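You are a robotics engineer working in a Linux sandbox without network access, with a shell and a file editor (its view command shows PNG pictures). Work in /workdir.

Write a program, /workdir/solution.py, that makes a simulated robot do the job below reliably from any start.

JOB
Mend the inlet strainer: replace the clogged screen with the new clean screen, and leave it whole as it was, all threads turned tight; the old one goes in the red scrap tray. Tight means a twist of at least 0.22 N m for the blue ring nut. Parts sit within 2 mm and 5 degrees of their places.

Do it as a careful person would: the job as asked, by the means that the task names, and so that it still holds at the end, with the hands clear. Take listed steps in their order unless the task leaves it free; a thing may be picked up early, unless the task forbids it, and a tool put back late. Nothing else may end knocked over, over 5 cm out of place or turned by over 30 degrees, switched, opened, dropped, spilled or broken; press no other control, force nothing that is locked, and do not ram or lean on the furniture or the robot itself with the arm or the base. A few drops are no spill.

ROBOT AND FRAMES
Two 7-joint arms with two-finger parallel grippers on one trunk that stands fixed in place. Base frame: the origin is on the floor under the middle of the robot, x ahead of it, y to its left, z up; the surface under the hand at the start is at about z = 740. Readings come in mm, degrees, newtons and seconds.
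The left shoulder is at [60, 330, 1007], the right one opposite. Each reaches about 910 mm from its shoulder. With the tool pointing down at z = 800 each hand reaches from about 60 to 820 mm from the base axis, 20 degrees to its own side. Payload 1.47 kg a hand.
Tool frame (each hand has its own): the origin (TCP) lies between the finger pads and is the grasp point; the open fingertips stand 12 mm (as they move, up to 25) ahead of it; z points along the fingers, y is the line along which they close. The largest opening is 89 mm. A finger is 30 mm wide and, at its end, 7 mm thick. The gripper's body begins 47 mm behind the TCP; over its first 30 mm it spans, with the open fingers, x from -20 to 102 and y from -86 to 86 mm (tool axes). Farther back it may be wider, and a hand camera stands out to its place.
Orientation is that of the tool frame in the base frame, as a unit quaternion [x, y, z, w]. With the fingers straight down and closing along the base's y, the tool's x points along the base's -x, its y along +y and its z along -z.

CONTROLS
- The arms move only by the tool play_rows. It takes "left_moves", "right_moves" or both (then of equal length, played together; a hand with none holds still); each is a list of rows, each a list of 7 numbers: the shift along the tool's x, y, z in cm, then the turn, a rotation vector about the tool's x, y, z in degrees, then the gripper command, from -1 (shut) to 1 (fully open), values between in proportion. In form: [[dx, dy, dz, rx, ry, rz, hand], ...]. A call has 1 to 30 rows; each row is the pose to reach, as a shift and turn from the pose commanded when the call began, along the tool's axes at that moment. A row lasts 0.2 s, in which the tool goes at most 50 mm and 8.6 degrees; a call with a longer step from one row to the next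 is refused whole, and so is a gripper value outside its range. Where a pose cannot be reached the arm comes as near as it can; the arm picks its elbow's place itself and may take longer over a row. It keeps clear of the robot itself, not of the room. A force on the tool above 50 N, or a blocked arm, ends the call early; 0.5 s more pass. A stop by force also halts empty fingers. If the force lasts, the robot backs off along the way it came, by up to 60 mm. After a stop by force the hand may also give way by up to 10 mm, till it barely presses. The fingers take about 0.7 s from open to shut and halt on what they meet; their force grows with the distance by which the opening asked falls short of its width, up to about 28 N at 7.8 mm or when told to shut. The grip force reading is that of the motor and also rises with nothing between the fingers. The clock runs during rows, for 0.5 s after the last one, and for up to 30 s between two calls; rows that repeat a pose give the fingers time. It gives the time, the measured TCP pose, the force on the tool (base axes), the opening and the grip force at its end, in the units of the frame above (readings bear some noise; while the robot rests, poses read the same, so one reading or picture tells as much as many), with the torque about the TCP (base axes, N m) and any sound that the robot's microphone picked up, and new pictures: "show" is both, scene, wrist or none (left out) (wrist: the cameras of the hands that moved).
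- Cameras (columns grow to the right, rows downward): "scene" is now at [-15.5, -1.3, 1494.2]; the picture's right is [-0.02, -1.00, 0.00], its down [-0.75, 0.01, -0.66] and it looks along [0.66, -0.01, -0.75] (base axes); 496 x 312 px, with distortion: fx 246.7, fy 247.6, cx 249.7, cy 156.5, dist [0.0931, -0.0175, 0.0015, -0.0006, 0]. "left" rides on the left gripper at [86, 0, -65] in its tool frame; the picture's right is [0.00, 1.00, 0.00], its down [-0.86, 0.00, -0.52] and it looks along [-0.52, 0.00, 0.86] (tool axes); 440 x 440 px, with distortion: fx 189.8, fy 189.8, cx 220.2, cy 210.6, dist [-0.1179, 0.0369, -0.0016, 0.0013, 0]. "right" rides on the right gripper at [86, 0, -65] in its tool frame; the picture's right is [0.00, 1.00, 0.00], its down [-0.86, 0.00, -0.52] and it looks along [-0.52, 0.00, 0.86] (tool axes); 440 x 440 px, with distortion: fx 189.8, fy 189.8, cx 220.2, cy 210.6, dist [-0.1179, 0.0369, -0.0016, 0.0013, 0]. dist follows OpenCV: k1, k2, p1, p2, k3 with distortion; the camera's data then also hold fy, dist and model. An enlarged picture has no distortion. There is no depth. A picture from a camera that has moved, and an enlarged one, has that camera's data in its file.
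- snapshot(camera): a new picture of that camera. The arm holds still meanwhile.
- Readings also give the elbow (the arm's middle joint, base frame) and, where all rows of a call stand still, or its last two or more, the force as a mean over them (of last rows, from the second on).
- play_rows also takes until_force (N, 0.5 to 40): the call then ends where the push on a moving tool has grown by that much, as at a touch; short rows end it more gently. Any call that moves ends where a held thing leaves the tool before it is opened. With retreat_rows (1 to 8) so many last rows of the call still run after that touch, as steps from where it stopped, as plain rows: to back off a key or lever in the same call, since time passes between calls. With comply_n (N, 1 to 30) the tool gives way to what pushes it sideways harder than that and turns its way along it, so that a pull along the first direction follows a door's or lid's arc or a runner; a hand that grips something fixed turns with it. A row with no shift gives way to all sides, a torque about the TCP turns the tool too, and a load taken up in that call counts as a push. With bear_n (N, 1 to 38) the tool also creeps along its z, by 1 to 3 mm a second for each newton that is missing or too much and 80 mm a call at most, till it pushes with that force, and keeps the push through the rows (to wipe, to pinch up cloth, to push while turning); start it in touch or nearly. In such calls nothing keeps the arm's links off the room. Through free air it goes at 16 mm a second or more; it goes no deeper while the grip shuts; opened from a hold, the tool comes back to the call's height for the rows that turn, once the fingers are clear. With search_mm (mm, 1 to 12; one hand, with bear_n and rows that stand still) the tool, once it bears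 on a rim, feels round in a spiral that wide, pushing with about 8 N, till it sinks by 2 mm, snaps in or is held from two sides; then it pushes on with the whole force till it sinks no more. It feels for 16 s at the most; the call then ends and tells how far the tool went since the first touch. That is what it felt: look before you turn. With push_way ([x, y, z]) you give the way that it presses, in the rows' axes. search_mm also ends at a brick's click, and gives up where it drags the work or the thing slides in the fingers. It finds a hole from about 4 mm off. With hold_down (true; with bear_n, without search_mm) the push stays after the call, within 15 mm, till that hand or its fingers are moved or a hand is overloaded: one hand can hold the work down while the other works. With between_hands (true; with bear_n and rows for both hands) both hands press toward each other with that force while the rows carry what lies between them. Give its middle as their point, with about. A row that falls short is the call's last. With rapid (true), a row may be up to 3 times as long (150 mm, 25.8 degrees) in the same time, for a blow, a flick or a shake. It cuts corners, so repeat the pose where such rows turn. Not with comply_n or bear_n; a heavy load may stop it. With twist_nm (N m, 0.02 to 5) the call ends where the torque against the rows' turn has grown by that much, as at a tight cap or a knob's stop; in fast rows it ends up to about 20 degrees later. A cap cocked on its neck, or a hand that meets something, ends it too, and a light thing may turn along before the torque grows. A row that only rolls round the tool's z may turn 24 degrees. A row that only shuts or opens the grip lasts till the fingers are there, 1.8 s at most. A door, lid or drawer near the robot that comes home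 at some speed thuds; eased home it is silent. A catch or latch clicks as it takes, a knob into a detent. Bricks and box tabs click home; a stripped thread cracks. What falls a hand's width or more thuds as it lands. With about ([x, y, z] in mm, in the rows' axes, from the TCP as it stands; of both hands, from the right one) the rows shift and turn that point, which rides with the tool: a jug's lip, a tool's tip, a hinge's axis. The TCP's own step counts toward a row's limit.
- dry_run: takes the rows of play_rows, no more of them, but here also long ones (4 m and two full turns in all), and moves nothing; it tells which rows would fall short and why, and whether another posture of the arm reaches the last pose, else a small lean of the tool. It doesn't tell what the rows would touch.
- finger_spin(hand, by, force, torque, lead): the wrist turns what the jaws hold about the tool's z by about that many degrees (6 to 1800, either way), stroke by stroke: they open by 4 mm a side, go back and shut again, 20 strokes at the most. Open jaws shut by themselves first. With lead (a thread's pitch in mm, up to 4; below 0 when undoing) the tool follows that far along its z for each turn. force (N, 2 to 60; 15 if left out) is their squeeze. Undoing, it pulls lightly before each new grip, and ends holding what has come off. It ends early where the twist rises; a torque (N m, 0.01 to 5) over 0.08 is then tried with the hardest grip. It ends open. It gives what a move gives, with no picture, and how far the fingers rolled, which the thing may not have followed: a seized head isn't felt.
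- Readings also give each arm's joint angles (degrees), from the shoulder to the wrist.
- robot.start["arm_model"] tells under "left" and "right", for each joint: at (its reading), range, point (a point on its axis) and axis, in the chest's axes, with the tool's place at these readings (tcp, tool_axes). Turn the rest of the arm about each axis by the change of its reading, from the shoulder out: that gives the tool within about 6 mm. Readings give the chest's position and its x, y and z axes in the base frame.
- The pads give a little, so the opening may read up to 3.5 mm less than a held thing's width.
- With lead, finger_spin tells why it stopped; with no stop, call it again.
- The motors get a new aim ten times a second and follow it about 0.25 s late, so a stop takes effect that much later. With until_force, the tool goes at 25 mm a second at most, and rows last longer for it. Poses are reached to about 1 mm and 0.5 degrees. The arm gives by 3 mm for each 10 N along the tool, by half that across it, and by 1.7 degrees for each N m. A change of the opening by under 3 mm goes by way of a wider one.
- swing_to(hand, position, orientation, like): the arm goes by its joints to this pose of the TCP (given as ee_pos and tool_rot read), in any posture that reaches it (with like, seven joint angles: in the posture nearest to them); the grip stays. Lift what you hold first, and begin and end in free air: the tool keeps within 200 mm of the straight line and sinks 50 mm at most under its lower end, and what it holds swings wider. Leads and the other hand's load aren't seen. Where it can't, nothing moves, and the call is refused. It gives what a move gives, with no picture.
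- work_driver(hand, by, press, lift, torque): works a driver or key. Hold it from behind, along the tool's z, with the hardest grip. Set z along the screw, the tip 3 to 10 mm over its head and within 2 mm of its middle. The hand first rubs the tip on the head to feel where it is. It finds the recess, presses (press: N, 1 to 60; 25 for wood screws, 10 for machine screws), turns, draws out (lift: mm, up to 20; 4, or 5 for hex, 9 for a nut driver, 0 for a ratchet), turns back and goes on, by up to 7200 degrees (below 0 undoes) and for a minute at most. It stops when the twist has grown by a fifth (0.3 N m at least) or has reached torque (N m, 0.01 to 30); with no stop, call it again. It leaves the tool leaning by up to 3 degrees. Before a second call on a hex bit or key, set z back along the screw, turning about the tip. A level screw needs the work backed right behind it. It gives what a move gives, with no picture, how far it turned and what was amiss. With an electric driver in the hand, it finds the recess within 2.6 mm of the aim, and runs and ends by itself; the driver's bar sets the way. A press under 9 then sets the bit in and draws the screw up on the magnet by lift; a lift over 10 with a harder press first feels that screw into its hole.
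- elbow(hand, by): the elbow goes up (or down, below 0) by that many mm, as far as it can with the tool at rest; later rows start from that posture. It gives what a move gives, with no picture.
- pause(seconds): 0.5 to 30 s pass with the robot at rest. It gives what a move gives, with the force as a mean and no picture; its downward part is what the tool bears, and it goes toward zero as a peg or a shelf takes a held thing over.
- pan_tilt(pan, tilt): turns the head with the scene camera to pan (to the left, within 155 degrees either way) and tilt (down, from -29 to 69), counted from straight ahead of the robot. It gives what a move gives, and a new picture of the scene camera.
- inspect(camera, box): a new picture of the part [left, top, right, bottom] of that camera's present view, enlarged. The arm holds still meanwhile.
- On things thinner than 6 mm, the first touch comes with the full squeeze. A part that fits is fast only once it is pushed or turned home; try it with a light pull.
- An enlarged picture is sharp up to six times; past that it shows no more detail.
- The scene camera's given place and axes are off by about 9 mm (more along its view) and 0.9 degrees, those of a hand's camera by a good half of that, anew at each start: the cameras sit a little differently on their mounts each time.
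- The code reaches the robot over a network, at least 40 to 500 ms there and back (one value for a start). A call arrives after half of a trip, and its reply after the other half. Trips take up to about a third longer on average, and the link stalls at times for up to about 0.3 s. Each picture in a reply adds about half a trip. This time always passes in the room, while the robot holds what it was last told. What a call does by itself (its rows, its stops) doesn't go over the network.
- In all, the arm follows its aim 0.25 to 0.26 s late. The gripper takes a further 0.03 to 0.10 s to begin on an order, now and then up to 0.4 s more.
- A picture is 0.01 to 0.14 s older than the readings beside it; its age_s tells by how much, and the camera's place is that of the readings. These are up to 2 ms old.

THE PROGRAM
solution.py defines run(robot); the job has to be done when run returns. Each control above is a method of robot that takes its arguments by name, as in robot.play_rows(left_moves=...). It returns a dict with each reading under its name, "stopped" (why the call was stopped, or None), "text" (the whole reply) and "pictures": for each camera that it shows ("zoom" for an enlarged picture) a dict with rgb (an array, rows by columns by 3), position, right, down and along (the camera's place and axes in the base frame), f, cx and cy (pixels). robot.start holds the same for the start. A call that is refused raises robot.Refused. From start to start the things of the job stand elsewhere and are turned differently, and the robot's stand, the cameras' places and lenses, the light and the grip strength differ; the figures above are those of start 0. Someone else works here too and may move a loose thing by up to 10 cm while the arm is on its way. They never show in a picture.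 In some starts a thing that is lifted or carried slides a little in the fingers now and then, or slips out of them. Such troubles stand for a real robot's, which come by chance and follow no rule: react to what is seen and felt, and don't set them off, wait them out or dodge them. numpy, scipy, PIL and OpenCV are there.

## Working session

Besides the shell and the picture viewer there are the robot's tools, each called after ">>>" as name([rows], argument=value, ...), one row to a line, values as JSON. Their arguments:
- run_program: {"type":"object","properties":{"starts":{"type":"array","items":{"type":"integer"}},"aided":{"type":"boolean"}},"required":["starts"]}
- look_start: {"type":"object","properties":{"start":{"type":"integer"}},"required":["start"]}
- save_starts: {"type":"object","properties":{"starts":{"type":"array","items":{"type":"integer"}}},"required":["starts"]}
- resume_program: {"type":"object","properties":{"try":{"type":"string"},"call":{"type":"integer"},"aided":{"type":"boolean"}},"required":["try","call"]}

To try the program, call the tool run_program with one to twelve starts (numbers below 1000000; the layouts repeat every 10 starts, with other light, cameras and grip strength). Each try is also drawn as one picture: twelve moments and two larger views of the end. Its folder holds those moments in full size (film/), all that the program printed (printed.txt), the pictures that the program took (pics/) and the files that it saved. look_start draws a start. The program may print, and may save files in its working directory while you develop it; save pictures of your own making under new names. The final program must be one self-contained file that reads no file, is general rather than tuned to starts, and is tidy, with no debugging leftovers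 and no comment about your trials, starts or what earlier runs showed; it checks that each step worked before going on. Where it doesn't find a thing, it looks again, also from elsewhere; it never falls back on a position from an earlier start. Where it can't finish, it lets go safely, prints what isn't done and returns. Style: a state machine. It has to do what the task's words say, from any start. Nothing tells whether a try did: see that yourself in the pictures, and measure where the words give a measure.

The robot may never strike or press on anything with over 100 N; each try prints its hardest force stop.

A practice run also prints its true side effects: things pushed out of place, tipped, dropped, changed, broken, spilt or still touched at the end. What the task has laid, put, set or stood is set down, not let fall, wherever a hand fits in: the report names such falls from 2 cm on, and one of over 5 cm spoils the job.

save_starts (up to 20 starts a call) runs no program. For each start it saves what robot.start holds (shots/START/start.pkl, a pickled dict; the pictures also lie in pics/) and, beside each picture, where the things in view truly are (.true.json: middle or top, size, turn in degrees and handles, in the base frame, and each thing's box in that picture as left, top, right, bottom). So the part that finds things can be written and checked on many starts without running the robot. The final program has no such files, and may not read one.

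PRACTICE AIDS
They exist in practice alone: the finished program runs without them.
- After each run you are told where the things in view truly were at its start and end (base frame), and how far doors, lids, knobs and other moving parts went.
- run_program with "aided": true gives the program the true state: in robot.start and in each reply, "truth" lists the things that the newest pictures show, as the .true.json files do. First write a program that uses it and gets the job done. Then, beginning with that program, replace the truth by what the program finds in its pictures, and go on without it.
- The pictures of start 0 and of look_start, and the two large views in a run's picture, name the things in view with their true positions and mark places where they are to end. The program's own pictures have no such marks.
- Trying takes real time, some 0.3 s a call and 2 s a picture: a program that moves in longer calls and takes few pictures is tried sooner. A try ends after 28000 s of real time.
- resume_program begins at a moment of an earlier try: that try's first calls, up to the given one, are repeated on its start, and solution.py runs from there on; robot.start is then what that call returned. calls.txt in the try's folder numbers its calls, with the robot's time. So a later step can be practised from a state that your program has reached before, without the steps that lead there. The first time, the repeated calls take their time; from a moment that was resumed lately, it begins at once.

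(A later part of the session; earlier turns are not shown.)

```bash
cd /workdir && cat src/b_vision.py
```

```text
class Pose(namedtuple('Pose', 'p r')):
    """A place and a rotation; the z axis points to a part's top, or along the fingers."""

    @property
    def axis(self):
        return self.r.apply(UP)

    @property
    def on_end(self):
        return abs(self.axis[2]) > 0.7

    def place(self, points):
        return self.r.apply(points) + self.p

    def then(self, other):
        return Pose(self.place(other.p), self.r * other.r)

    def inverse(self):
        return Pose(-self.r.inv().apply(self.p), self.r.inv())

    def shifted(self, by):
        return Pose(self.p + by, self.r)

    def at_height(self, z):
        return Pose(at(self.p, z), self.r)

    def twisted(self, twist):
        return Pose(self.p + twist[:3], Rot.from_rotvec(twist[3:]) * self.r)


def yawed(angle):
    return Rot.from_euler('z', angle, degrees=True)


def standing(p, z, yaw=0.0):
    return Pose(at(p, z), yawed(yaw))


# ---------------------------------------------------------------- pictures

FINGERS_SHOW, BODY_SHOWS = 0.18, 0.82    # focal lengths below the middle of the hand camera's picture


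class View:
    """A picture with its camera's pose, split into colour channels relative to the bench's grey."""

    def __init__(self, picture, camera, grey, hidden_from=BODY_SHOWS):
        self.camera = camera
        self.focal = np.array([picture['f'], picture.get('fy', picture['f'])])
        self.centre = np.array([picture['cx'], picture['cy']])
        self.dist = np.array(picture.get('dist', np.zeros(5)), float)
        rgb = cv2.GaussianBlur(np.asarray(picture['rgb'], np.float32), (0, 0), 0.7)
        r, g, b = np.moveaxis(rgb / np.float32(grey), -1, 0)
        self.channels = {
            'shade': np.log((r + g + b) / 3 + 0.15),
            'hue': np.log((b + 0.1) / (r + 0.1)),
            'light': (r + g + b) / 3,
            'blue': np.maximum(b - r, 0),
            'tint': np.clip(b - r, -0.03, 0.13),
            'red': np.maximum(r - g, 0),
            'brown': np.clip((g - b) / (g + b + 0.1), 0, 0.15)}
        self.clear = np.ones(r.shape, bool)
        self.clear[max(0, int(self.centre[1] + hidden_from * self.focal[1])):] = False

    def ideal(self, points):
        d = (points - self.camera.p) @ self.camera.r.as_matrix()
        return d[..., :2] / np.maximum(d[..., 2:], 1.0)

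    def project(self, points):
        x, y = np.moveaxis(np.clip(self.ideal(points), -2, 2), -1, 0)
        if self.dist.any():
            k1, k2, p1, p2, k3 = self.dist
            r2 = x * x + y * y
            gain = 1 + r2 * (k1 + r2 * (k2 + r2 * k3))
            x, y = (x * gain + 2 * p1 * x * y + p2 * (r2 + 2 * x * x),
                    y * gain + 2 * p2 * x * y + p1 * (r2 + 2 * y * y))
        return np.stack([x, y], -1) * self.focal + self.centre

    def on_level(self, pixel, z):
        """The point at height z that a pixel shows, or None if it looks over the bench."""
        xy = ((np.array(pixel) - self.centre) / self.focal).reshape(1, 1, 2)
        ray = self.camera.r.apply(np.append(cv2.undistortPoints(xy, np.eye(3), self.dist), 1))
        return self.camera.p + ray * (z - self.camera.p[2]) / ray[2] if ray[2] < -0.2 else None

    def sample(self, channel, points, order=1):
        """The channel's values where the points show; NaN where they are out of sight."""
        u, v = np.moveaxis(self.project(points), -1, 0)
        image = np.where(self.clear, self.channels[channel], np.nan)
        return ndimage.map_coordinates(image, [v, u], order=order, cval=np.nan)

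    def outline(self, points, spacing):
        """Marks along the outline of a convex body, and the outward direction at each."""
        corners = points[cv2.convexHull(np.float32(self.ideal(points)), returnPoints=False).ravel()]
        sides = np.roll(corners, -1, 0) - corners
        lengths = np.linalg.norm(np.cross(sides, unit(corners - self.camera.p)), axis=1)
        ends = np.cumsum(lengths)
        run = np.arange(spacing / 2, ends[-1], spacing)
        i = np.searchsorted(ends, run)
        marks = corners[i] + sides[i] * (1 - (ends[i] - run) / lengths[i])[:, None]
        out = unit(np.cross(sides[i], marks - self.camera.p))
        return marks, out * np.sign(np.sum(out * (marks - points.mean(0)), 1))[:, None]

    def covers(self, points, marks):
        """Which marks show inside the outline of a convex body."""
        hull = cv2.convexHull(np.float32(self.ideal(points) * 1000))
        return np.array([cv2.pointPolygonTest(hull, (float(x), float(y)), False) > 0
                         for x, y in self.ideal(marks) * 1000], bool)


# ---------------------------------------------------------------- things

def turned(*profile):
    """Points on a body of revolution, given as (radius, height) pairs."""
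    return np.vstack([circle(radius, height) for radius, height in profile])


def keep(edge, mask):
    return edge[0][mask], edge[1][mask]


class Thing:
    """Something with a known outline that stands out in one colour channel."""
    spacing = 1.5     # between marks on the outline
    slack = 0.9       # how far an edge may lie from its mark
    scatter = 24.0    # how far its middle may lie from the middle of its blob
    shows_at = 25.0   # height of that blob over the bench
    good = 0.62       # share of its outline that has to be found in the picture

    @property
    def surface(self):
        """Points that the hand has to keep away from."""
        return self.body

    def edges(self, view, pose):
        return [view.outline(pose.place(self.body), self.spacing)]

    def marks(self, view, pose):
        return tuple(np.vstack(side) for side in zip(*self.edges(view, pose)))

    def drop(self, measure):
        """How clear an edge is, given a function that measures a channel's fall across it."""
        return measure(self.channel)

    def plausible(self, view, pose):
        return True

    def rest(self, p, rotation, floor):
        return Pose(at(p, floor - rotation.apply(self.body)[:, 2].min()), rotation)


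class Tray(Thing):
    name, channel, contrast, area = 'scrap tray', 'red', 0.12, (2500, 30000)
    spacing, slack, scatter, good = 4.0, 2.5, 48.0, 0.47
    half = np.array([52.5, 65.0, 17.5])
    floor = BENCH + 4.0
    body = half * [(x, y, z) for x in (-1, 1) for y in (-1, 1) for z in (-1, 1)]
    surface = half * [(*xy, 1) for side in (-1, 1) for k in np.linspace(-1, 1, 17) for xy in ((side, k), (k, side))]

    def blobs(self, channels):
        return channels['red'] > 0.2

    def attitudes(self):
        return [yawed(yaw) for yaw in range(0, 180, 10)]

    def holds(self, pose, point):
        return bool(np.all(np.abs(pose.inverse().place(point))[:2] < self.half[:2] - 5))


class Leaflet(Thing):
    """The leaning card behind the strainer; its origin is the middle of its foot."""
    channel, contrast, spacing, slack, good = 'light', 0.06, 8.0, 4.0, 0.55
    body = np.array([(z / 2, y, z) for y in range(-210, 211, 15) for z in range(0, 271, 15)])
    surface = body - [6, 0, 0]

    def edges(self, view, pose):
        return [keep(edge, edge[0][:, 2] < BENCH + 110) for edge in super().edges(view, pose)]


class Part(Thing):
    """A round part of the strainer.

    seat: height of its middle over the bench when fitted; play: how far off that it may look when fitted;
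    thread: how far over its seat it rests before it is turned; clears: height of what it is lifted over;
    grip: height of the TCP over its middle; lying: slope of its axis when on its side;
    inset: how much smaller it looks from near.
    """
    lying = thread = inset = 0.0

    @property
    def release(self):
        """The opening that frees it."""
        return 2 * self.radius + 16

    def attitudes(self):
        axes = [UP, -UP] + [unit(heading(float(a)) + self.lying * UP) for a in range(0, 360, 15)]
        return [turn_onto(UP, axis) for axis in axes]

    def held_drop(self, measure):
        return np.hypot(measure('shade'), 4 * measure('hue'))

    def held_edges(self, view, pose):
        return self.edges(view, pose)

    def hole(self, view, pose, radius, height):
        marks, out = view.outline(pose.place(circle(radius, height)), self.spacing)
        return marks, -out

    @staticmethod
    def facing(view, pose, edge, side=1):
        """The stretch of an edge on the camera's side of the part, or with side -1 on the far side."""
        local = pose.inverse()
        return keep(edge, side * unit(local.place(edge[0])[:, :2]) @ unit(local.place(view.camera.p)[:2]) > 0.4)


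class Nut(Part):
    name, channel, contrast, area = 'ring nut', 'blue', 0.1, (450, 5000)
    radius, half, seat, grip, clears, opening = 29.0, 9.0, 47.0, 15.5, 104.0, 82.0
    play, thread, inset, shows_at = 4.0, 6.0, 0.22, 10.0
    lead = 3.0
    body = turned((28.85, -9), (28.85, 9))

    def blobs(self, channels):
        return channels['blue'] > np.maximum(0.2, 0.55 * channels['light'])

    def edges(self, view, pose):
        """Its hole is narrow at the top and wide at the threaded end."""
        from_top = (view.camera.p - pose.p) @ pose.axis > 0
        hole = self.hole(view, pose, 19.85, 9) if from_top else self.hole(view, pose, 25.6, -9)
        return super().edges(view, pose) + [self.facing(view, pose, hole)]


class FittedNut(Nut):
    """The nut on the strainer, where the dome hides its far side."""
    name = 'strainer'

    def attitudes(self):
        return [Rot.identity()]

    def edges(self, view, pose):
        dome = pose.place(turned((19, 9), (21, 30), (21, 57)))
        return [keep(edge, ~view.covers(dome, edge[0])) for edge in super().edges(view, pose)]


class Dome(Part):
    name, channel, contrast, area = 'dome', 'tint', 0.02, (700, 5000)
    radius, half, seat, grip, clears, opening = 19.0, 29.0, 75.0, 7.0, 96.0, 62.0
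    play, lying, inset = 2.5, -0.07, 0.35
    flange = turned((22.4, -29), (22.4, -24))
    barrel = turned((18.9, -24), (18.9, 25.5), (16.5, 29))
    body = np.vstack([flange, barrel])

    def blobs(self, channels):
        strong = ndimage.binary_dilation(NUT.blobs(channels), iterations=3)
        return ndimage.binary_opening((channels['tint'] > 0.07) & ~strong, iterations=2)

    def edges(self, view, pose):
        solids = pose.place(self.flange), pose.place(self.barrel)
        outlines = [view.outline(solid, self.spacing) for solid in solids]
        return [keep(edge, ~view.covers(other, edge[0])) for edge, other in zip(outlines, solids[::-1])]

    def held_drop(self, measure):
        return 4 * measure('hue')

    def held_edges(self, view, pose):
        """From near, both ends of its bore show through the wall."""
        bore = view.outline(pose.place(circle(15.1, 24.3)), self.spacing), self.hole(view, pose, 15.7, -29)
        return self.edges(view, pose) + [self.facing(view, pose, edge, -1) for edge in bore]


class Screen(Part):
    radius, half, seat, grip, clears, opening = 13.5, 25.0, 71.0, 13.0, 56.0, 48.0
    play = 3.0
    cap = turned((13.4, 20), (13.4, 23.5), (12, 25))
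    foot = turned((13.4, -25), (13.4, -20))
    mesh = turned((12.6, -20), (12.6, 20))
    body = np.vstack([cap, foot])

    def ends(self, view, pose):
        """The outlines of the bands at its two ends, and of the hole where the open end shows."""
        camera_height = pose.inverse().place(view.camera.p)[2]
        found = [self.hole(view, pose, 9.8, -25)] if camera_height < -45 else []
        for band, end in ((self.cap, 1), (self.foot, -1)):
            edge = view.outline(pose.place(band), self.spacing)
            if camera_height * end < 20:
                edge = keep(edge, ~view.covers(pose.place(self.mesh), edge[0]))
                found.append(self.facing(view, pose, self.hole(view, pose, 12.6, 20 * end)))
            found.append(edge)
        return found

    held_edges = ends


class CloggedScreen(Screen):
    name, channel, contrast, area = 'clogged screen', 'brown', 0.04, (300, 2500)
    slack = 1.3

    def attitudes(self):
        """Its two ends look alike, and which is up does not matter."""
        return [attitude for attitude in super().attitudes() if attitude.apply(UP)[2] > -0.5]

    def blobs(self, channels):
        return (channels['brown'] > 0.07) & (channels['red'] > 0.03)


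class CleanScreen(Screen):
    name, channel, contrast, area = 'clean screen', 'light', 0.05, (50, 2000)
    scatter, shows_at = 30.0, 35.0

    def blobs(self, channels):
        light = channels['light']
        around = cv2.medianBlur(np.uint8(np.clip(light * 100, 0, 255)), 61) / 100
        return (light > 1.13 * around) & (light > 0.95) & (channels['brown'] < 0.06)

    def plausible(self, view, pose):
        """The clogged screen has the same shape, but is brown."""
        return np.mean(view.sample('brown', pose.place(turned((8, -10), (8, 10), (8, 24)))) < 0.06) > 0.5

    edges = Screen.ends


class ShadedScreen(CleanScreen):
    """The clean screen under the hand, where its cap may be lighter or darker than the bench."""
    contrast, slack = 0.03, 0.5

    def drop(self, measure):
        return np.hypot(measure('shade'), 2 * measure('tint'))


class Held(Thing):
    """A part between the fingers, which blur the sides of its outline."""
    contrast, spacing, slack, good = 0.08, 0.8, 0.55, 0.5

    def __init__(self, part, closing):
        self.part, self.closing = part, closing

    def drop(self, measure):
        return self.part.held_drop(measure)

    def edges(self, view, pose):
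        return [keep((marks - self.part.inset * out, out), np.abs(out @ self.closing) < 0.85)
                for marks, out in self.part.held_edges(view, pose)]


NUT, STRAINER, DOME, OLD, NEW = Nut(), FittedNut(), Dome(), CloggedScreen(), CleanScreen()
SHADED, TRAY, LEAFLET = ShadedScreen(), Tray(), Leaflet()


# ---------------------------------------------------------------- fitting outlines to pictures

Fit = namedtuple('Fit', 'pose quality evidence')


def slide(direction, spread):
    return np.r_[np.asarray(direction) * spread, 0, 0, 0]


def swivel(axis, spread):
    return np.r_[0, 0, 0, np.asarray(axis) * np.radians(spread)]


ACROSS = [slide([1, 0, 0], 30), slide([0, 1, 0], 30)]
ON_BENCH = ACROSS + [swivel(UP, 20)]


def find_edges(view, thing, marks, out, reach):
    """For each mark, how far outward the clearest edge lies, and whether there is one."""
    pixel = np.linalg.norm(marks.mean(0) - view.camera.p) / view.focal[0]
    step = pixel / 2
    count = int(reach / step) + 3
    offsets = np.arange(-count, count + 1) * step
    along = np.cross(out, unit(marks - view.camera.p))
    lines = marks[:, None] + offsets[:, None] * out[:, None]
    lines = lines + np.linspace(-0.4, 0.4, 5)[:, None, None, None] * thing.spacing * along[:, None]
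    drop = np.nan_to_num(thing.drop(lambda channel: -8 * ndimage.gaussian_filter1d(
        view.sample(channel, lines).mean(0), 2.5, axis=1, order=1, mode='nearest')))
    row = np.arange(len(marks))
    best = (drop * (1 - 0.4 * (offsets / offsets[-1]) ** 2))[:, 1:-1].argmax(1) + 1
    before, peak, after = drop[row, best - 1], drop[row, best], drop[row, best + 1]
    fine = np.clip(0.5 * (before - after) / np.minimum(before - 2 * peak + after, -1e-9), -1, 1)
    return offsets[best] + fine * step, peak > thing.contrast


def leverage(marks, out, about):
    """How far a twist about a point moves each mark outward."""
    return np.c_[out, np.cross(marks - about, out)]


def robust_step(matrix, misses, so_far, scale):
    """A least-squares step that discounts outliers; the unknowns have unit spread about zero."""
    step = np.zeros(len(so_far))
    for _ in range(5):
        weight = 1 / (scale ** 2 + (misses - matrix @ step) ** 2) / 4
        normal = matrix.T @ (matrix * weight[:, None]) + np.eye(len(step))
        step = np.linalg.solve(normal, matrix.T @ (weight * misses) - so_far)
    return step


def refine(view, thing, pose, freedoms, reaches=(4, 3, 2, 1.2, 1.2)):
    """Moves the pose, within the given freedoms, till the outline lies on the picture's edges."""
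    basis = np.array(freedoms).T
    total = np.zeros(len(freedoms))
    for reach in np.array(reaches) * thing.slack:
        marks, out = thing.marks(view, pose)
        misses, seen = find_edges(view, thing, marks, out, reach)
        step = robust_step(leverage(marks, out, pose.p)[seen] @ basis, misses[seen], total, reach / 5)
        total += step
        pose = pose.twisted(basis @ step)
    misses, seen = find_edges(view, thing, *thing.marks(view, pose), 1.6 * thing.slack)
    hits = seen & (np.abs(misses) < thing.slack) & thing.plausible(view, pose)
    return Fit(pose, hits.mean(), np.sum(hits - thing.good))


def sweep(view, thing, pose, shifts, probe):
    """The shift of the pose at which the outline stands out most: its score, and the pose."""
    marks, out = keep(thing.marks(view, pose), slice(None, None, 2))
    inner, outer = (marks + k * probe * out + shifts[:, None] for k in (-1, 1))
    drop = thing.drop(lambda channel: view.sample(channel, inner, 0) - view.sample(channel, outer, 0))
    score = np.nan_to_num(np.clip(drop / thing.contrast / 3, -0.5, 1)).mean(1)
    return score.max(), pose.shifted(shifts[score.argmax()])


def grid(span, step, first=(1, 0, 0), second=(0, 1, 0)):
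    ticks = np.arange(-span, span + step / 2, step)
    return np.array([(a, b) for a in ticks for b in ticks]) @ np.array([first, second], float)


def recognise(view, thing, near, floor):
    """The best fit of the thing resting in any attitude near a point."""
    step = thing.scatter / 12
    shifts = grid(thing.scatter, step)
    guesses = [sweep(view, thing, thing.rest(near, r, floor), shifts, 0.8 * step) for r in thing.attitudes()]
    guesses.sort(key=lambda guess: -guess[0])
    return max((refine(view, thing, pose, ON_BENCH) for _, pose in guesses[:6]), key=lambda fit: fit.evidence)


def recognise_fitted(view, part, strainer):
    """The best fit of a part on the strainer's axis, at its seat or higher."""
    shape = STRAINER if part is NUT else part
    heights = np.arange(-2.0, part.clears + part.half - part.seat + 2)
    _, pose = sweep(view, shape, standing(strainer, BENCH + part.seat), heights[:, None] * UP, 1.0)
    return refine(view, shape, pose, [slide(UP, 5), slide([1, 0, 0], 0.25), slide([0, 1, 0], 0.25)], (2, 1.2, 1.2))


def recognise_held(view, part, pose, tool):
    """The best fit of a part between the fingers; the more it has slid or tipped, the better it has to fit."""
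    closing = tool.r.apply([0, 1, 0])
    level = np.cross(closing, UP)
    shape, fits = Held(part, closing), []
    freedoms = [slide(level, 5), slide(UP, 5), slide(closing, 1), swivel(closing, 2)]
    trials = [(sunk, 2.8, 0) for sunk in range(-12, 37, 6)] + [(5, 15.4, tip) for tip in (0, -4, 4, -8, 8)]
    for sunk, reach, tip in trials:
        guess = pose.twisted(slide(-UP, sunk) + swivel(closing, tip))
        for span, step, probe in ((reach, 0.7, 0.6), (2, 0.2, 0.35)):
            _, guess = sweep(view, shape, guess, grid(span, step, level, UP), probe)
        fits.append(refine(view, shape, guess, freedoms, (2.5, 1.5, 1, 1)))
    return max(fits, key=lambda fit: fit.quality - 0.006 * apart(fit.pose.p, pose.p)
               - 0.003 * abs(fit.pose.p[2] - pose.p[2]) - 0.02 * angle_between(fit.pose.axis, pose.axis))


def spots(view, thing, z):
    """Where patches of the thing's colour and size would be, if they were at height z."""
    mask = np.uint8(thing.blobs(view.channels) & view.clear)
    _, _, stats, middles = cv2.connectedComponentsWithStats(mask)
    found = []
    for pixels, middle in zip(stats[1:, cv2.CC_STAT_AREA], middles[1:]):
        corners = [view.on_level(middle + d, z) for d in ((0, 0), (1, 0), (0, 1))] if pixels > 5 else [None]
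        if all(corner is not None for corner in corners):
            p, right, down = corners
            area = pixels * abs(np.cross(right - p, down - p) @ unit(p - view.camera.p))
            if thing.area[0] < area < thing.area[1]:
                found.append(p)
    return found


def find_leaflet(view, strainer):
    """The leaflet's pose behind the strainer, or None."""
    shifts = grid(300, 12)
    shifts = shifts[np.abs(shifts[:, 0]) <= 150] + [200, 0, 0]
    _, pose = max((sweep(view, LEAFLET, standing(strainer, BENCH, yaw), shifts, 9) for yaw in range(-21, 22, 3)),
                  key=lambda guess: guess[0])
    fit = refine(view, LEAFLET, pose, ON_BENCH, (3, 2, 1.2))
    return fit.pose if fit.quality >= LEAFLET.good else None


def calibrate(views, pose):
    """Fits the fitted nut's place and the hand camera's error on its mount to pictures from several sides.

    Returns the nut's fit and the correction to the camera's pose, in the camera's own axes.
    """
    spread = np.r_[5.0, 5.0, 5.0, np.radians([0.5, 0.5, 0.5]), 30.0, 30.0]
    given = [view.camera for view in views]
    total = np.zeros(8)
    for reach in (12, 9, 6, 4, 2, 1.2, 1.2):
        rows, all_misses = [], []
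        for view in views:
            marks, out = STRAINER.marks(view, pose)
            misses, seen = find_edges(view, STRAINER, marks, out, reach)
            own_axes = np.kron(np.eye(2), view.camera.r.as_matrix())
            rows.append(np.c_[-leverage(marks, out, view.camera.p) @ own_axes, out[:, :2]][seen])
            all_misses.append(misses[seen])
        step = robust_step(np.vstack(rows) * spread, np.concatenate(all_misses), total, reach / 8)
        total += step
        pose = pose.shifted(at((step * spread)[6:], 0))
        correction = Pose(np.zeros(3), Rot.identity()).twisted((total * spread)[:6])
        for view, camera in zip(views, given):
            view.camera = camera.then(correction)
    quality = min(refine(view, STRAINER, pose, ACROSS, ()).quality for view in views)
    return Fit(pose, quality, 0.0), correction
```

```bash
cd /workdir && cat src/c_motion.py
```

```text
# ---------------------------------------------------------------- the left arm and its camera

SHOULDER = np.array([60.0, 330.0, 1007.0])
WIDE_OPEN = 89.0
ROLLS = np.arange(25, 336, 10)    # yaws, counted from straight out of the shoulder, that the wrist allows
PITCHES = (-34.0, 60.0)           # beyond these, the camera or the wrist would meet the bench


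class Mishap(Exception):
    """A step did not work out; it may be tried again."""


class Unsafe(Exception):
    """Going on could do harm."""


def tool_pose(p, yaw, pitch=0.0):
    """The fingers close level; the camera looks along the heading yaw, and pitch lifts its side."""
    return Pose(np.array(p, float), Rot.from_euler('ZY', [yaw, 180 + pitch], degrees=True))


def yaw_of(tool):
    return bearing(tool.r.apply([0, 1, 0])) - 90


def pitch_of(tool):
    x, _, z = tool.r.inv().apply(UP)
    return np.degrees(np.arctan2(x, -z))


def outward(p):
    return bearing(p - SHOULDER)


def roll_of(tool):
    return (yaw_of(tool) - outward(tool.p)) % 360


def in_reach(tool):
    """Whether the arm is neither folded up nor at full stretch, and the wrist short of the ends of its roll."""
    x, y, z = tool.inverse().place(SHOULDER)
    stretch = np.hypot(np.hypot(x, y) - 76, z + 247)
    folded = 160 + 3 * abs(pitch_of(tool))
    return min(folded, 250) < stretch < 638 and ROLLS[0] - 4 < roll_of(tool) < ROLLS[-1] + 4


def finger_depth(opening, pitch):
    """How far the fingers reach below the TCP."""
    ahead = np.interp(opening, [27, 38, 58, 72, 89], [25, 24, 21.5, 18, 12])
    return ahead * np.cos(np.radians(pitch)) + 15 * abs(np.sin(np.radians(pitch)))


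def clearances(tool, openings, points):
    """Each point's distance from the fingertips, knuckles, body and wrist, as the fingers go between two openings."""
    shut, wide = np.array(openings) / 2
    low = np.array([(-15, shut, -16), (-18, shut, -47), (-20, -86, -77), (-50, -86, -130), (-55, -55, -320)])
    high = np.array([(15, wide + 13, 25), (18, wide + 42, -16), (102, 86, -47), (110, 86, -77), (55, 55, -130)])
    local = tool.inverse().place(points)
    local[:, 1] = np.abs(local[:, 1])
    beyond = np.maximum(low - local[:, None], local[:, None] - high)
    return (np.linalg.norm(np.maximum(beyond, 0), axis=2) + np.minimum(beyond.max(2), 0)).min(1)


def alike(a, b, shift=25.0, turn=25.0):
    return np.linalg.norm(a.p - b.p) < shift and np.degrees((a.r * b.r.inv()).magnitude()) < turn


def between(start, goal, share):
    turn = (goal.r * start.r.inv()).as_rotvec()
    return start.twisted(share * np.r_[goal.p - start.p, turn])


def paced(path, speed):
    """One pose for each row of 0.2 s along a path, starting and ending gently."""
    legs = [max(np.linalg.norm(b.p - a.p) / speed / 0.2, np.degrees((b.r * a.r.inv()).magnitude()) / 5.3, 1e-3)
            for a, b in zip(path, path[1:])]
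    ends = np.cumsum([0.0] + legs)
    count = int(ends[-1]) + 3
    done = ends[-1] * (1 - np.cos(np.pi * np.arange(1, count + 1) / count)) / 2
    places = np.interp(done, ends, np.arange(len(path))).clip(0, len(legs) - 1e-9)
    return [between(path[int(k)], path[int(k) + 1], k % 1) for k in places]


class Arm:
    """Moves the left hand by poses in the base frame, and notices when a held part is lost."""

    def __init__(self, robot):
        self.robot = robot
        self.opening = WIDE_OPEN
        self.held = None       # the part in the fingers
        self.in_hand = None    # its pose in the tool's frame
        self.read(robot.start)
        self.lose_aim()

    def read(self, reply):
        self.pose = Pose(np.array(reply['left_ee_pos']), Rot.from_quat(reply['left_tool_rot']))
        self.width = reply['left_gripper_width']
        self.stopped = reply['stopped'] or ''
        self.joints = list(reply['left_joint angles'])
        wrist = self.joints[6] + 180
        self.skew = wrapped(roll_of(self.pose) - wrist)    # small while the elbow is up
        self.roll = wrist + self.skew

    def lose_aim(self):
        """Rows count from the commanded pose; after a stop, only the readings tell about where that is."""
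        self.aim, self.aim_known = self.pose, False

    def grips(self, part):
        return 2 * part.radius - 5 < self.width < 2 * part.body[:, 0].max() + 2.5

    def check_hold(self):
        if self.held and not self.grips(self.held):
            raise Mishap(f'the {self.held.name} is not between the fingers')

    def rows(self, poses):
        """Rows that lead through the poses, with turns that count on past a half turn."""
        rows, last = [], np.zeros(3)
        for pose in poses:
            step = self.aim.inverse().then(pose)
            turn = step.r.as_rotvec(degrees=True)
            if np.linalg.norm(turn - last) > 180:
                turn = turn - 360 * unit(turn)
            rows.append(np.r_[step.p / 10, turn, 2 * self.opening / WIDE_OPEN - 1].tolist())
            last = turn
        return rows

    def can_follow(self, path):
        return 'fall short' not in self.robot.dry_run(left_moves=self.rows(path))['text']

    def follow(self, path, speed=160.0, **guard):
        """Goes through the poses. Returns whether a touch ended the move."""
        poses = paced([self.aim, *path], speed)
        for first in range(0, len(poses), 30):
            batch = poses[first:first + 30]
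            self.read(self.robot.play_rows(left_moves=self.rows(batch), **guard))
            self.aim = batch[-1]
            touched = 'as was asked' in self.stopped
            if touched:
                nearest = min(batch, key=lambda pose: np.linalg.norm(pose.p - self.pose.p))
                self.aim, self.aim_known = nearest.at_height(self.pose.p[2]), False
            elif self.stopped or not self.arrived():
                self.lose_aim()
                raise Mishap(self.stopped or 'the arm fell short of its aim')
            self.check_hold()
            if touched:
                return True
        return False

    def arrived(self):
        return alike(self.aim, self.pose, shift=8, turn=4)

    def glide(self, goal, speed=120.0):
        self.follow([goal], speed)

    def swing(self, goal, like=None):
        """Goes by the joints to a pose in free air; with the elbow up, if no posture is given."""
        like = like or [-outward(goal.p), 0, 0, 110, 0, 70, roll_of(goal) - 180]
        self.read(self.robot.swing_to(hand='left', position=goal.p.tolist(), orientation=goal.r.as_quat().tolist(),
                                      like=like))
        self.aim, self.aim_known = goal, True
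        if self.stopped or not self.arrived():
            self.lose_aim()
            raise Mishap(self.stopped or 'the arm fell short of its aim')
        self.check_hold()

    def set_opening(self, opening):
        self.opening = min(opening, WIDE_OPEN)
        self.read(self.robot.play_rows(left_moves=self.rows([self.aim])))

    def hold(self, part, pose):
        self.set_opening(0.0)
        self.held = part
        self.note_in_hand(pose)
        self.check_hold()

    def note_in_hand(self, pose):
        """The held part is at that pose, except that the fingers centre it between them."""
        local = self.pose.inverse().then(pose)
        self.in_hand = Pose(local.p * [1, 0, 1], Rot.from_euler('y', np.arctan2(local.axis[0], local.axis[2])))

    def let_go(self):
        part, self.held = self.held, None
        self.set_opening(part.release)

    def spin(self, **arguments):
        self.read(self.robot.finger_spin(hand='left', **arguments))
        self.lose_aim()

    def rest(self, seconds):
        self.read(self.robot.pause(seconds=seconds))


class Eye:
    """The camera on the left hand."""
    mount = Pose(np.array([86.0, 0.0, -65.0]), Rot.from_euler('YZ', [-31.14, 90], degrees=True))

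    def __init__(self, robot, arm):
        self.robot, self.arm = robot, arm
        self.correction = Pose(np.zeros(3), Rot.identity())
        self.balance(robot.start['pictures']['left'])

    def balance(self, picture):
        """Takes the bench's grey from a picture that shows mostly bench."""
        self.grey = np.median(picture['rgb'][20:180, 60:380], axis=(0, 1))
        self.finder = View(picture, self.mount, self.grey)

    def view(self, picture, hidden_from=BODY_SHOWS):
        axes = Rot.from_matrix(np.c_[picture['right'], picture['down'], picture['along']])
        camera = Pose(self.arm.pose.place(self.mount.p), axes)
        return View(picture, camera.then(self.correction), self.grey, hidden_from)

    def snapshot(self):
        return self.robot.snapshot(camera='left')['pictures']['left']

    def wide(self, hidden_from=BODY_SHOWS):
        return self.view(self.snapshot(), hidden_from)

    def close(self, point, radius=48.0):
        """An enlarged view of what lies round a point."""
        self.finder.camera = self.arm.pose.then(self.mount)
        size = len(self.finder.clear)
        depth = self.finder.camera.inverse().place(point)[2]
        half = np.clip(radius * self.finder.focal[0] / depth, size / 12 + 1, size / 2)
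        middle = np.clip(self.finder.project(point), half, size - half)
        box = [int(edge) for edge in np.r_[middle - half, middle + half]]
        return self.view(self.robot.inspect(camera='left', box=box)['pictures']['zoom'])
```

```bash
cd /workdir && sed -n 1,290p src/d_job.py
```

```text
# ---------------------------------------------------------------- what stands where, and ways round it

class Bench:
    """The last seen poses of the things on the bench."""
    housing = np.vstack([grid(48, 8) * [0.75, 1, 0] + 6 * UP, turned((24, 25), (23, 50), (9, 56)),
                         [(x, y, 28) for x in (-7, 7) for y in range(-60, 61, 8)]])

    def __init__(self):
        self.strainer = None    # the point of the bench under its axis
        self.overview = None
        self.poses = {}

    def fitted(self, pose):
        return apart(pose.p, self.strainer) < 8

    def seat(self, part):
        return self.strainer + part.seat * UP

    def in_tray(self, point):
        return TRAY in self.poses and TRAY.holds(self.poses[TRAY], point)

    def floor(self, point):
        return TRAY.floor if self.in_tray(point) else BENCH

    def printed(self, view, point):
        """Whether what seems to be at the point is only a drawing on the leaflet."""
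        leaflet = self.poses[LEAFLET]
        return leaflet.inverse().place(point)[0] > 15 and view.covers(leaflet.place(LEAFLET.surface), point[None])[0]

    def obstacles(self, but=None):
        found = [pose.place(thing.surface) for thing, pose in self.poses.items() if thing is not but]
        return found + [self.housing + self.strainer]

    def skyline(self):
        """A height that clears all but the leaflet."""
        return max([BENCH + 60] + [points[:, 2].max() for points in self.obstacles(but=LEAFLET)]) + 18

    def cheapest(self, options, openings=(0, WIDE_OPEN), but=None):
        """Of (tool pose, cost) pairs, the best pose that is in reach and keeps the hand off other things."""
        obstacles, aloft, ranked = self.obstacles(but), self.skyline() + 52, []
        for tool, cost in options:
            if in_reach(tool) and in_reach(tool.at_height(aloft)):
                room = np.array([clearances(tool, openings, points).min() for points in obstacles])
                if room.min() > 1:
                    ranked.append((cost + 0.2 * np.sum(np.maximum(20 - room, 0) ** 2), tool))
        if not ranked:
            raise Mishap('the hand has no clear way to the place')
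        return min(ranked, key=lambda option: option[0])[1]

    def bare(self, point, span):
        light = self.overview.sample('light', point + grid(span, 7.5))
        return light.max() < 1.3 * light.min()

    def free_places(self, nearest, farthest):
        """The best bare spots within a range of distances from the shoulder: near the strainer, yet roomy."""
        others = np.vstack(self.obstacles())
        places = [p for p in self.strainer + grid(340, 20)
                  if p[0] <= self.strainer[0] + 40 and nearest < apart(p, SHOULDER) < farthest and self.bare(p, 45)]
        return sorted(places, key=lambda p: apart(p, self.strainer) + 5 * max(0, 120 - apart(others, p).min())
                      - 60 * self.bare(p, 75))[:12]


def resting_pitch(part, axis):
    """For a part held with this axis: the tool's pitch that sets it down nearest to upright, and its tilt then."""
    lean = np.degrees(np.arctan2(-axis[0], -axis[2]))
    on_side = 90 - np.degrees(part.lying)
    for tilt in (0, on_side, -on_side, 180):
        pitch = wrapped(tilt - lean)
        if PITCHES[0] - 3 <= pitch <= PITCHES[1] + 3:
            return np.clip(pitch, *PITCHES), tilt
    raise Mishap(f'the {part.name} cannot be set down as it is held')


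# ---------------------------------------------------------------- finding, taking and placing parts

class Worker:
    lookout = np.array([480.0, 120.0, 1000.0])
    sag = 16.0    # room for a carried part to slide down in the fingers
    nudges = [(0, 0), (0, 0), (0.9, 0), (-0.9, 0), (0, 0.8), (0, -0.8), (1.8, 0), (-1.8, 0),
              (0.9, 1), (-0.9, -1), (0.9, -1), (-0.9, 1), (2.8, 0), (-2.8, 0)]

    def __init__(self, robot):
        self.robot = robot
        self.arm = Arm(robot)
        self.eye = Eye(robot, self.arm)
        self.bench = Bench()
        self.failed_grasps = []

    # -- getting about

    def cruising(self, tool):
        """The tool's pose, at a height where neither the hand nor its load meets anything."""
        lowest = tool.r.apply([(-15, 0, 25), (15, 0, 25), (102, 0, -47), (-50, 0, -77)])[:, 2].min()
        if self.arm.held:
            lowest = min(lowest, tool.r.apply(self.arm.in_hand.place(self.arm.held.body))[:, 2].min() - self.sag)
        return tool.at_height(max(tool.p[2], self.bench.skyline() - lowest))

    def rise(self, speed=100.0):
        goal = self.cruising(self.arm.aim)
        if goal.p[2] > self.arm.aim.p[2] + 3:
            self.arm.glide(goal, speed)

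    def route(self, goal, bow):
        """Poses from here to the goal that keep the wrist within its range, bowed toward the robot."""
        start = self.arm.aim
        turn = roll_of(goal) + outward(goal.p) - self.arm.roll - outward(start.p)
        return [self.cruising(tool_pose(start.p + k * (goal.p - start.p) - [bow * np.sin(np.pi * k), 0, 0],
                                        yaw_of(start) + k * turn, (1 - k) * pitch_of(start) + k * pitch_of(goal)))
                for k in np.linspace(0, 1, 17)[1:]]

    def travel(self, goal):
        """Takes the hand to above the goal, over the things on the bench and round the leaflet."""
        self.rise()
        obstacles = np.vstack(self.bench.obstacles())
        for bow in (0, 50, 110, 180):
            route = self.route(self.cruising(goal), bow)
            room = [clearances(tool, (0, WIDE_OPEN), obstacles).min() for tool in route]
            if min(room) >= min(15, room[0] - 2, room[-1] - 2) and self.arm.can_follow(route):
                self.arm.follow(route)
                if not self.arm.aim_known:
                    self.arm.swing(route[-1], self.arm.joints)
                return
        raise Mishap('the arm has no clear way to the place')

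    def unwind(self):
        """Brings the elbow and wrist back to their usual posture, above the height of the leaflet."""
        high = at(self.lookout, BENCH + 350)
        self.travel(tool_pose(high, yaw_of(self.arm.aim)))
        self.arm.swing(tool_pose(high, outward(high) + 90))

    def effort(self, tool):
        return 0.05 * abs(roll_of(tool) - self.arm.roll) + 0.5 * abs(pitch_of(tool))

    # -- looking

    def stations(self):
        """Moves the camera from one viewpoint to the next, beginning where it is."""
        yield
        for x, y, roll in ((-140, 0, 25), (-60, -130, 70), (-60, 150, 310), (-60, 0, 190), (-170, -200, 25)):
            p = self.bench.strainer + [x, y, 230]
            self.travel(tool_pose(p, outward(p) + roll))
            yield

    def look_down_on(self, point):
        views = [tool_pose(at(point - back * heading(outward(point)), BENCH + 160), outward(point) + roll)
                 for back in (0, 50) for roll in ROLLS]
        self.travel(self.bench.cheapest([(tool, self.effort(tool) + apart(tool.p, point)) for tool in views]))

    def spy(self, thing, near, expected=None):
        """The thing's best fit near that point, in a fresh picture."""
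        if thing is TRAY:
            return recognise(self.eye.wide(), TRAY, near, BENCH)
        view = self.eye.close(near)
        fits = [recognise(view, thing, near, self.bench.floor(near))]
        if thing is NEW and expected and fits[0].quality < NEW.good:
            fits = [refine(view, SHADED, expected, ACROSS, (3, 2, 1.2))]
        seat_taken = thing is NEW and OLD in self.bench.poses and self.bench.fitted(self.bench.poses[OLD])
        if apart(near, self.bench.strainer) < 90 and not seat_taken:
            fits.append(recognise_fitted(view, thing, self.bench.strainer))
        return max(fits, key=lambda fit: fit.evidence)

    def sightings(self, thing):
        """Fits to all that might be the thing, from each viewpoint, and then from above the likeliest."""
        doubtful = []
        for _ in self.stations():
            view = self.eye.wide()
            for spot in sorted(spots(view, thing, BENCH + thing.shows_at), key=lambda p: apart(p, view.camera.p)):
                if apart(spot, self.bench.strainer) < 450 and not self.bench.printed(view, spot):
                    doubtful.append(self.spy(thing, spot))
                    yield doubtful[-1]
        for fit in sorted(doubtful, key=lambda fit: -fit.quality)[:3]:
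            self.look_down_on(fit.pose.p)
            yield self.spy(thing, fit.pose.p)

    def search(self, thing):
        self.bench.poses.pop(thing, None)
        for fit in self.sightings(thing):
            if fit.quality >= thing.good:
                self.bench.poses[thing] = fit.pose
                return fit.pose
        raise Mishap(f'the {thing.name} is nowhere to be seen')

    def locate(self, thing):
        return self.bench.poses.get(thing) or self.search(thing)

    def shows(self, thing, point, within):
        """Whether a fresh picture shows the thing at the point. Notes its pose as seen now."""
        fit = self.spy(thing, point, self.bench.poses.pop(thing, None))
        if fit.quality < thing.good:
            return False
        self.bench.poses[thing] = fit.pose
        return np.linalg.norm(fit.pose.p - point) <= within

    def confirm(self, thing, point, within=15.0):
        if not self.shows(thing, point, within):
            raise Mishap(f'the {thing.name} is not where it should be')
        return self.bench.poses[thing]

    def sits(self, part):
        """Whether a look from above shows the part put on the strainer."""
        if apart(self.arm.pose.p, self.bench.strainer) > 20 or abs(pitch_of(self.arm.pose)) > 5:
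            self.look_down_on(self.bench.strainer)
        return self.shows(part, self.bench.seat(part) + part.thread * UP, part.play)

    def check_in_hand(self, within):
        """Looks whether the held part has slid in the fingers, and if so notes where it is now."""
        arm = self.arm
        assumed = arm.pose.then(arm.in_hand)
        seen, quality, _ = recognise_held(self.eye.close(arm.pose.p, 54), arm.held, assumed, arm.pose)
        slid = np.linalg.norm(seen.p - assumed.p) > within or angle_between(seen.axis, assumed.axis) > 3
        if slid and quality >= Held.good:
            arm.note_in_hand(seen)

    # -- taking

    def grasp(self, part, pose, yaw, pitch):
        middle = at(self.bench.strainer, pose.p[2]) if self.bench.fitted(pose) else pose.p
        point = middle + (part.grip * UP if pose.on_end else min(part.grip, 8) * pose.axis)
        lowest = self.bench.floor(pose.p) + 3 + finger_depth(2 * part.radius, pitch)
        return tool_pose(at(point, max(point[2], lowest)), yaw, pitch)

    def choose_grasp(self, part, pose, pitches):
        """The grasp that is easiest, and that lets the part be brought nearest to upright."""
        options = []
        for yaw in outward(pose.p) + ROLLS if pose.on_end else bearing(pose.axis) + np.array([0, 180]):
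            for pitch in pitches:
                tool = self.grasp(part, pose, yaw, pitch)
                _, tilt = resting_pitch(part, tool.r.inv().apply(pose.axis))
                failures = sum(alike(tool, other) for other in self.failed_grasps)
                options.append((tool, self.effort(tool) + abs(tilt) + 120 * failures))
        return self.bench.cheapest(options, (2 * part.radius, part.opening), but=part)

    def reach_for(self, part, pitches):
        """Brings the open fingers round the part, looking again on the way down."""
        planned = self.locate(part)
        tool = self.choose_grasp(part, planned, pitches)
        self.failed_grasps.append(tool)
        self.arm.opening = part.opening
        self.travel(tool)
        pose = self.confirm(part, planned.p)
        if abs(pose.axis @ planned.axis) < 0.97:
            raise Mishap(f'the {part.name} has been turned')
        tool = self.grasp(part, pose, yaw_of(tool), pitch_of(tool))
        just_over = pose.place(part.body)[:, 2].max() + 6 + finger_depth(part.opening, pitch_of(tool))
        self.arm.glide(tool.at_height(just_over))
        pose = Pose(self.confirm(part, pose.p).p, pose.r)
        tool = self.grasp(part, pose, yaw_of(tool), pitch_of(tool))
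        if self.arm.follow([tool.at_height(just_over), tool], 22, until_force=5):
            raise Mishap(f'the fingers met something beside the {part.name}')
        self.failed_grasps.clear()
        return pose

    def take(self, part, pitches=(0, 20, 35, *PITCHES)):
        pose = self.reach_for(part, pitches)
        del self.bench.poses[part]
        self.arm.hold(part, pose)
        self.lift_from(pose)
        return pose

    def unscrew(self):
        """Undoes the nut and lifts it off."""
        arm = self.arm
        pose = self.reach_for(NUT, [0])
        del self.bench.poses[NUT]
        arm.spin(by=-1440, force=40, lead=-NUT.lead)
        if 'come off' not in arm.stopped:
            arm.set_opening(NUT.opening)
            raise Mishap('the ring nut has not come off its thread')
        arm.hold(NUT, pose.at_height(arm.pose.p[2] - NUT.grip - 1))
        self.lift_from(pose)

    def lift_from(self, pose):
        self.rise(40 if self.bench.fitted(pose) else 100)

    # -- placing

    def holding_at(self, point, yaw):
        """The tool's pose that puts the middle of the held part at the point, level for setting down."""
        tool = tool_pose(point, yaw, resting_pitch(self.arm.held, self.arm.in_hand.axis)[0])
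        return tool.shifted(-tool.r.apply(self.arm.in_hand.p))

    def resting_on(self, spot):
        """Where the middle of the held part is when it rests at that spot."""
        attitude = self.holding_at(spot, 0).then(self.arm.in_hand).r
        return self.arm.held.rest(spot, attitude, self.bench.floor(spot)).p

    def carry_over(self, points, rolls=ROLLS):
        """Brings the held part over the first of the points that the hand can serve, and returns that."""
```

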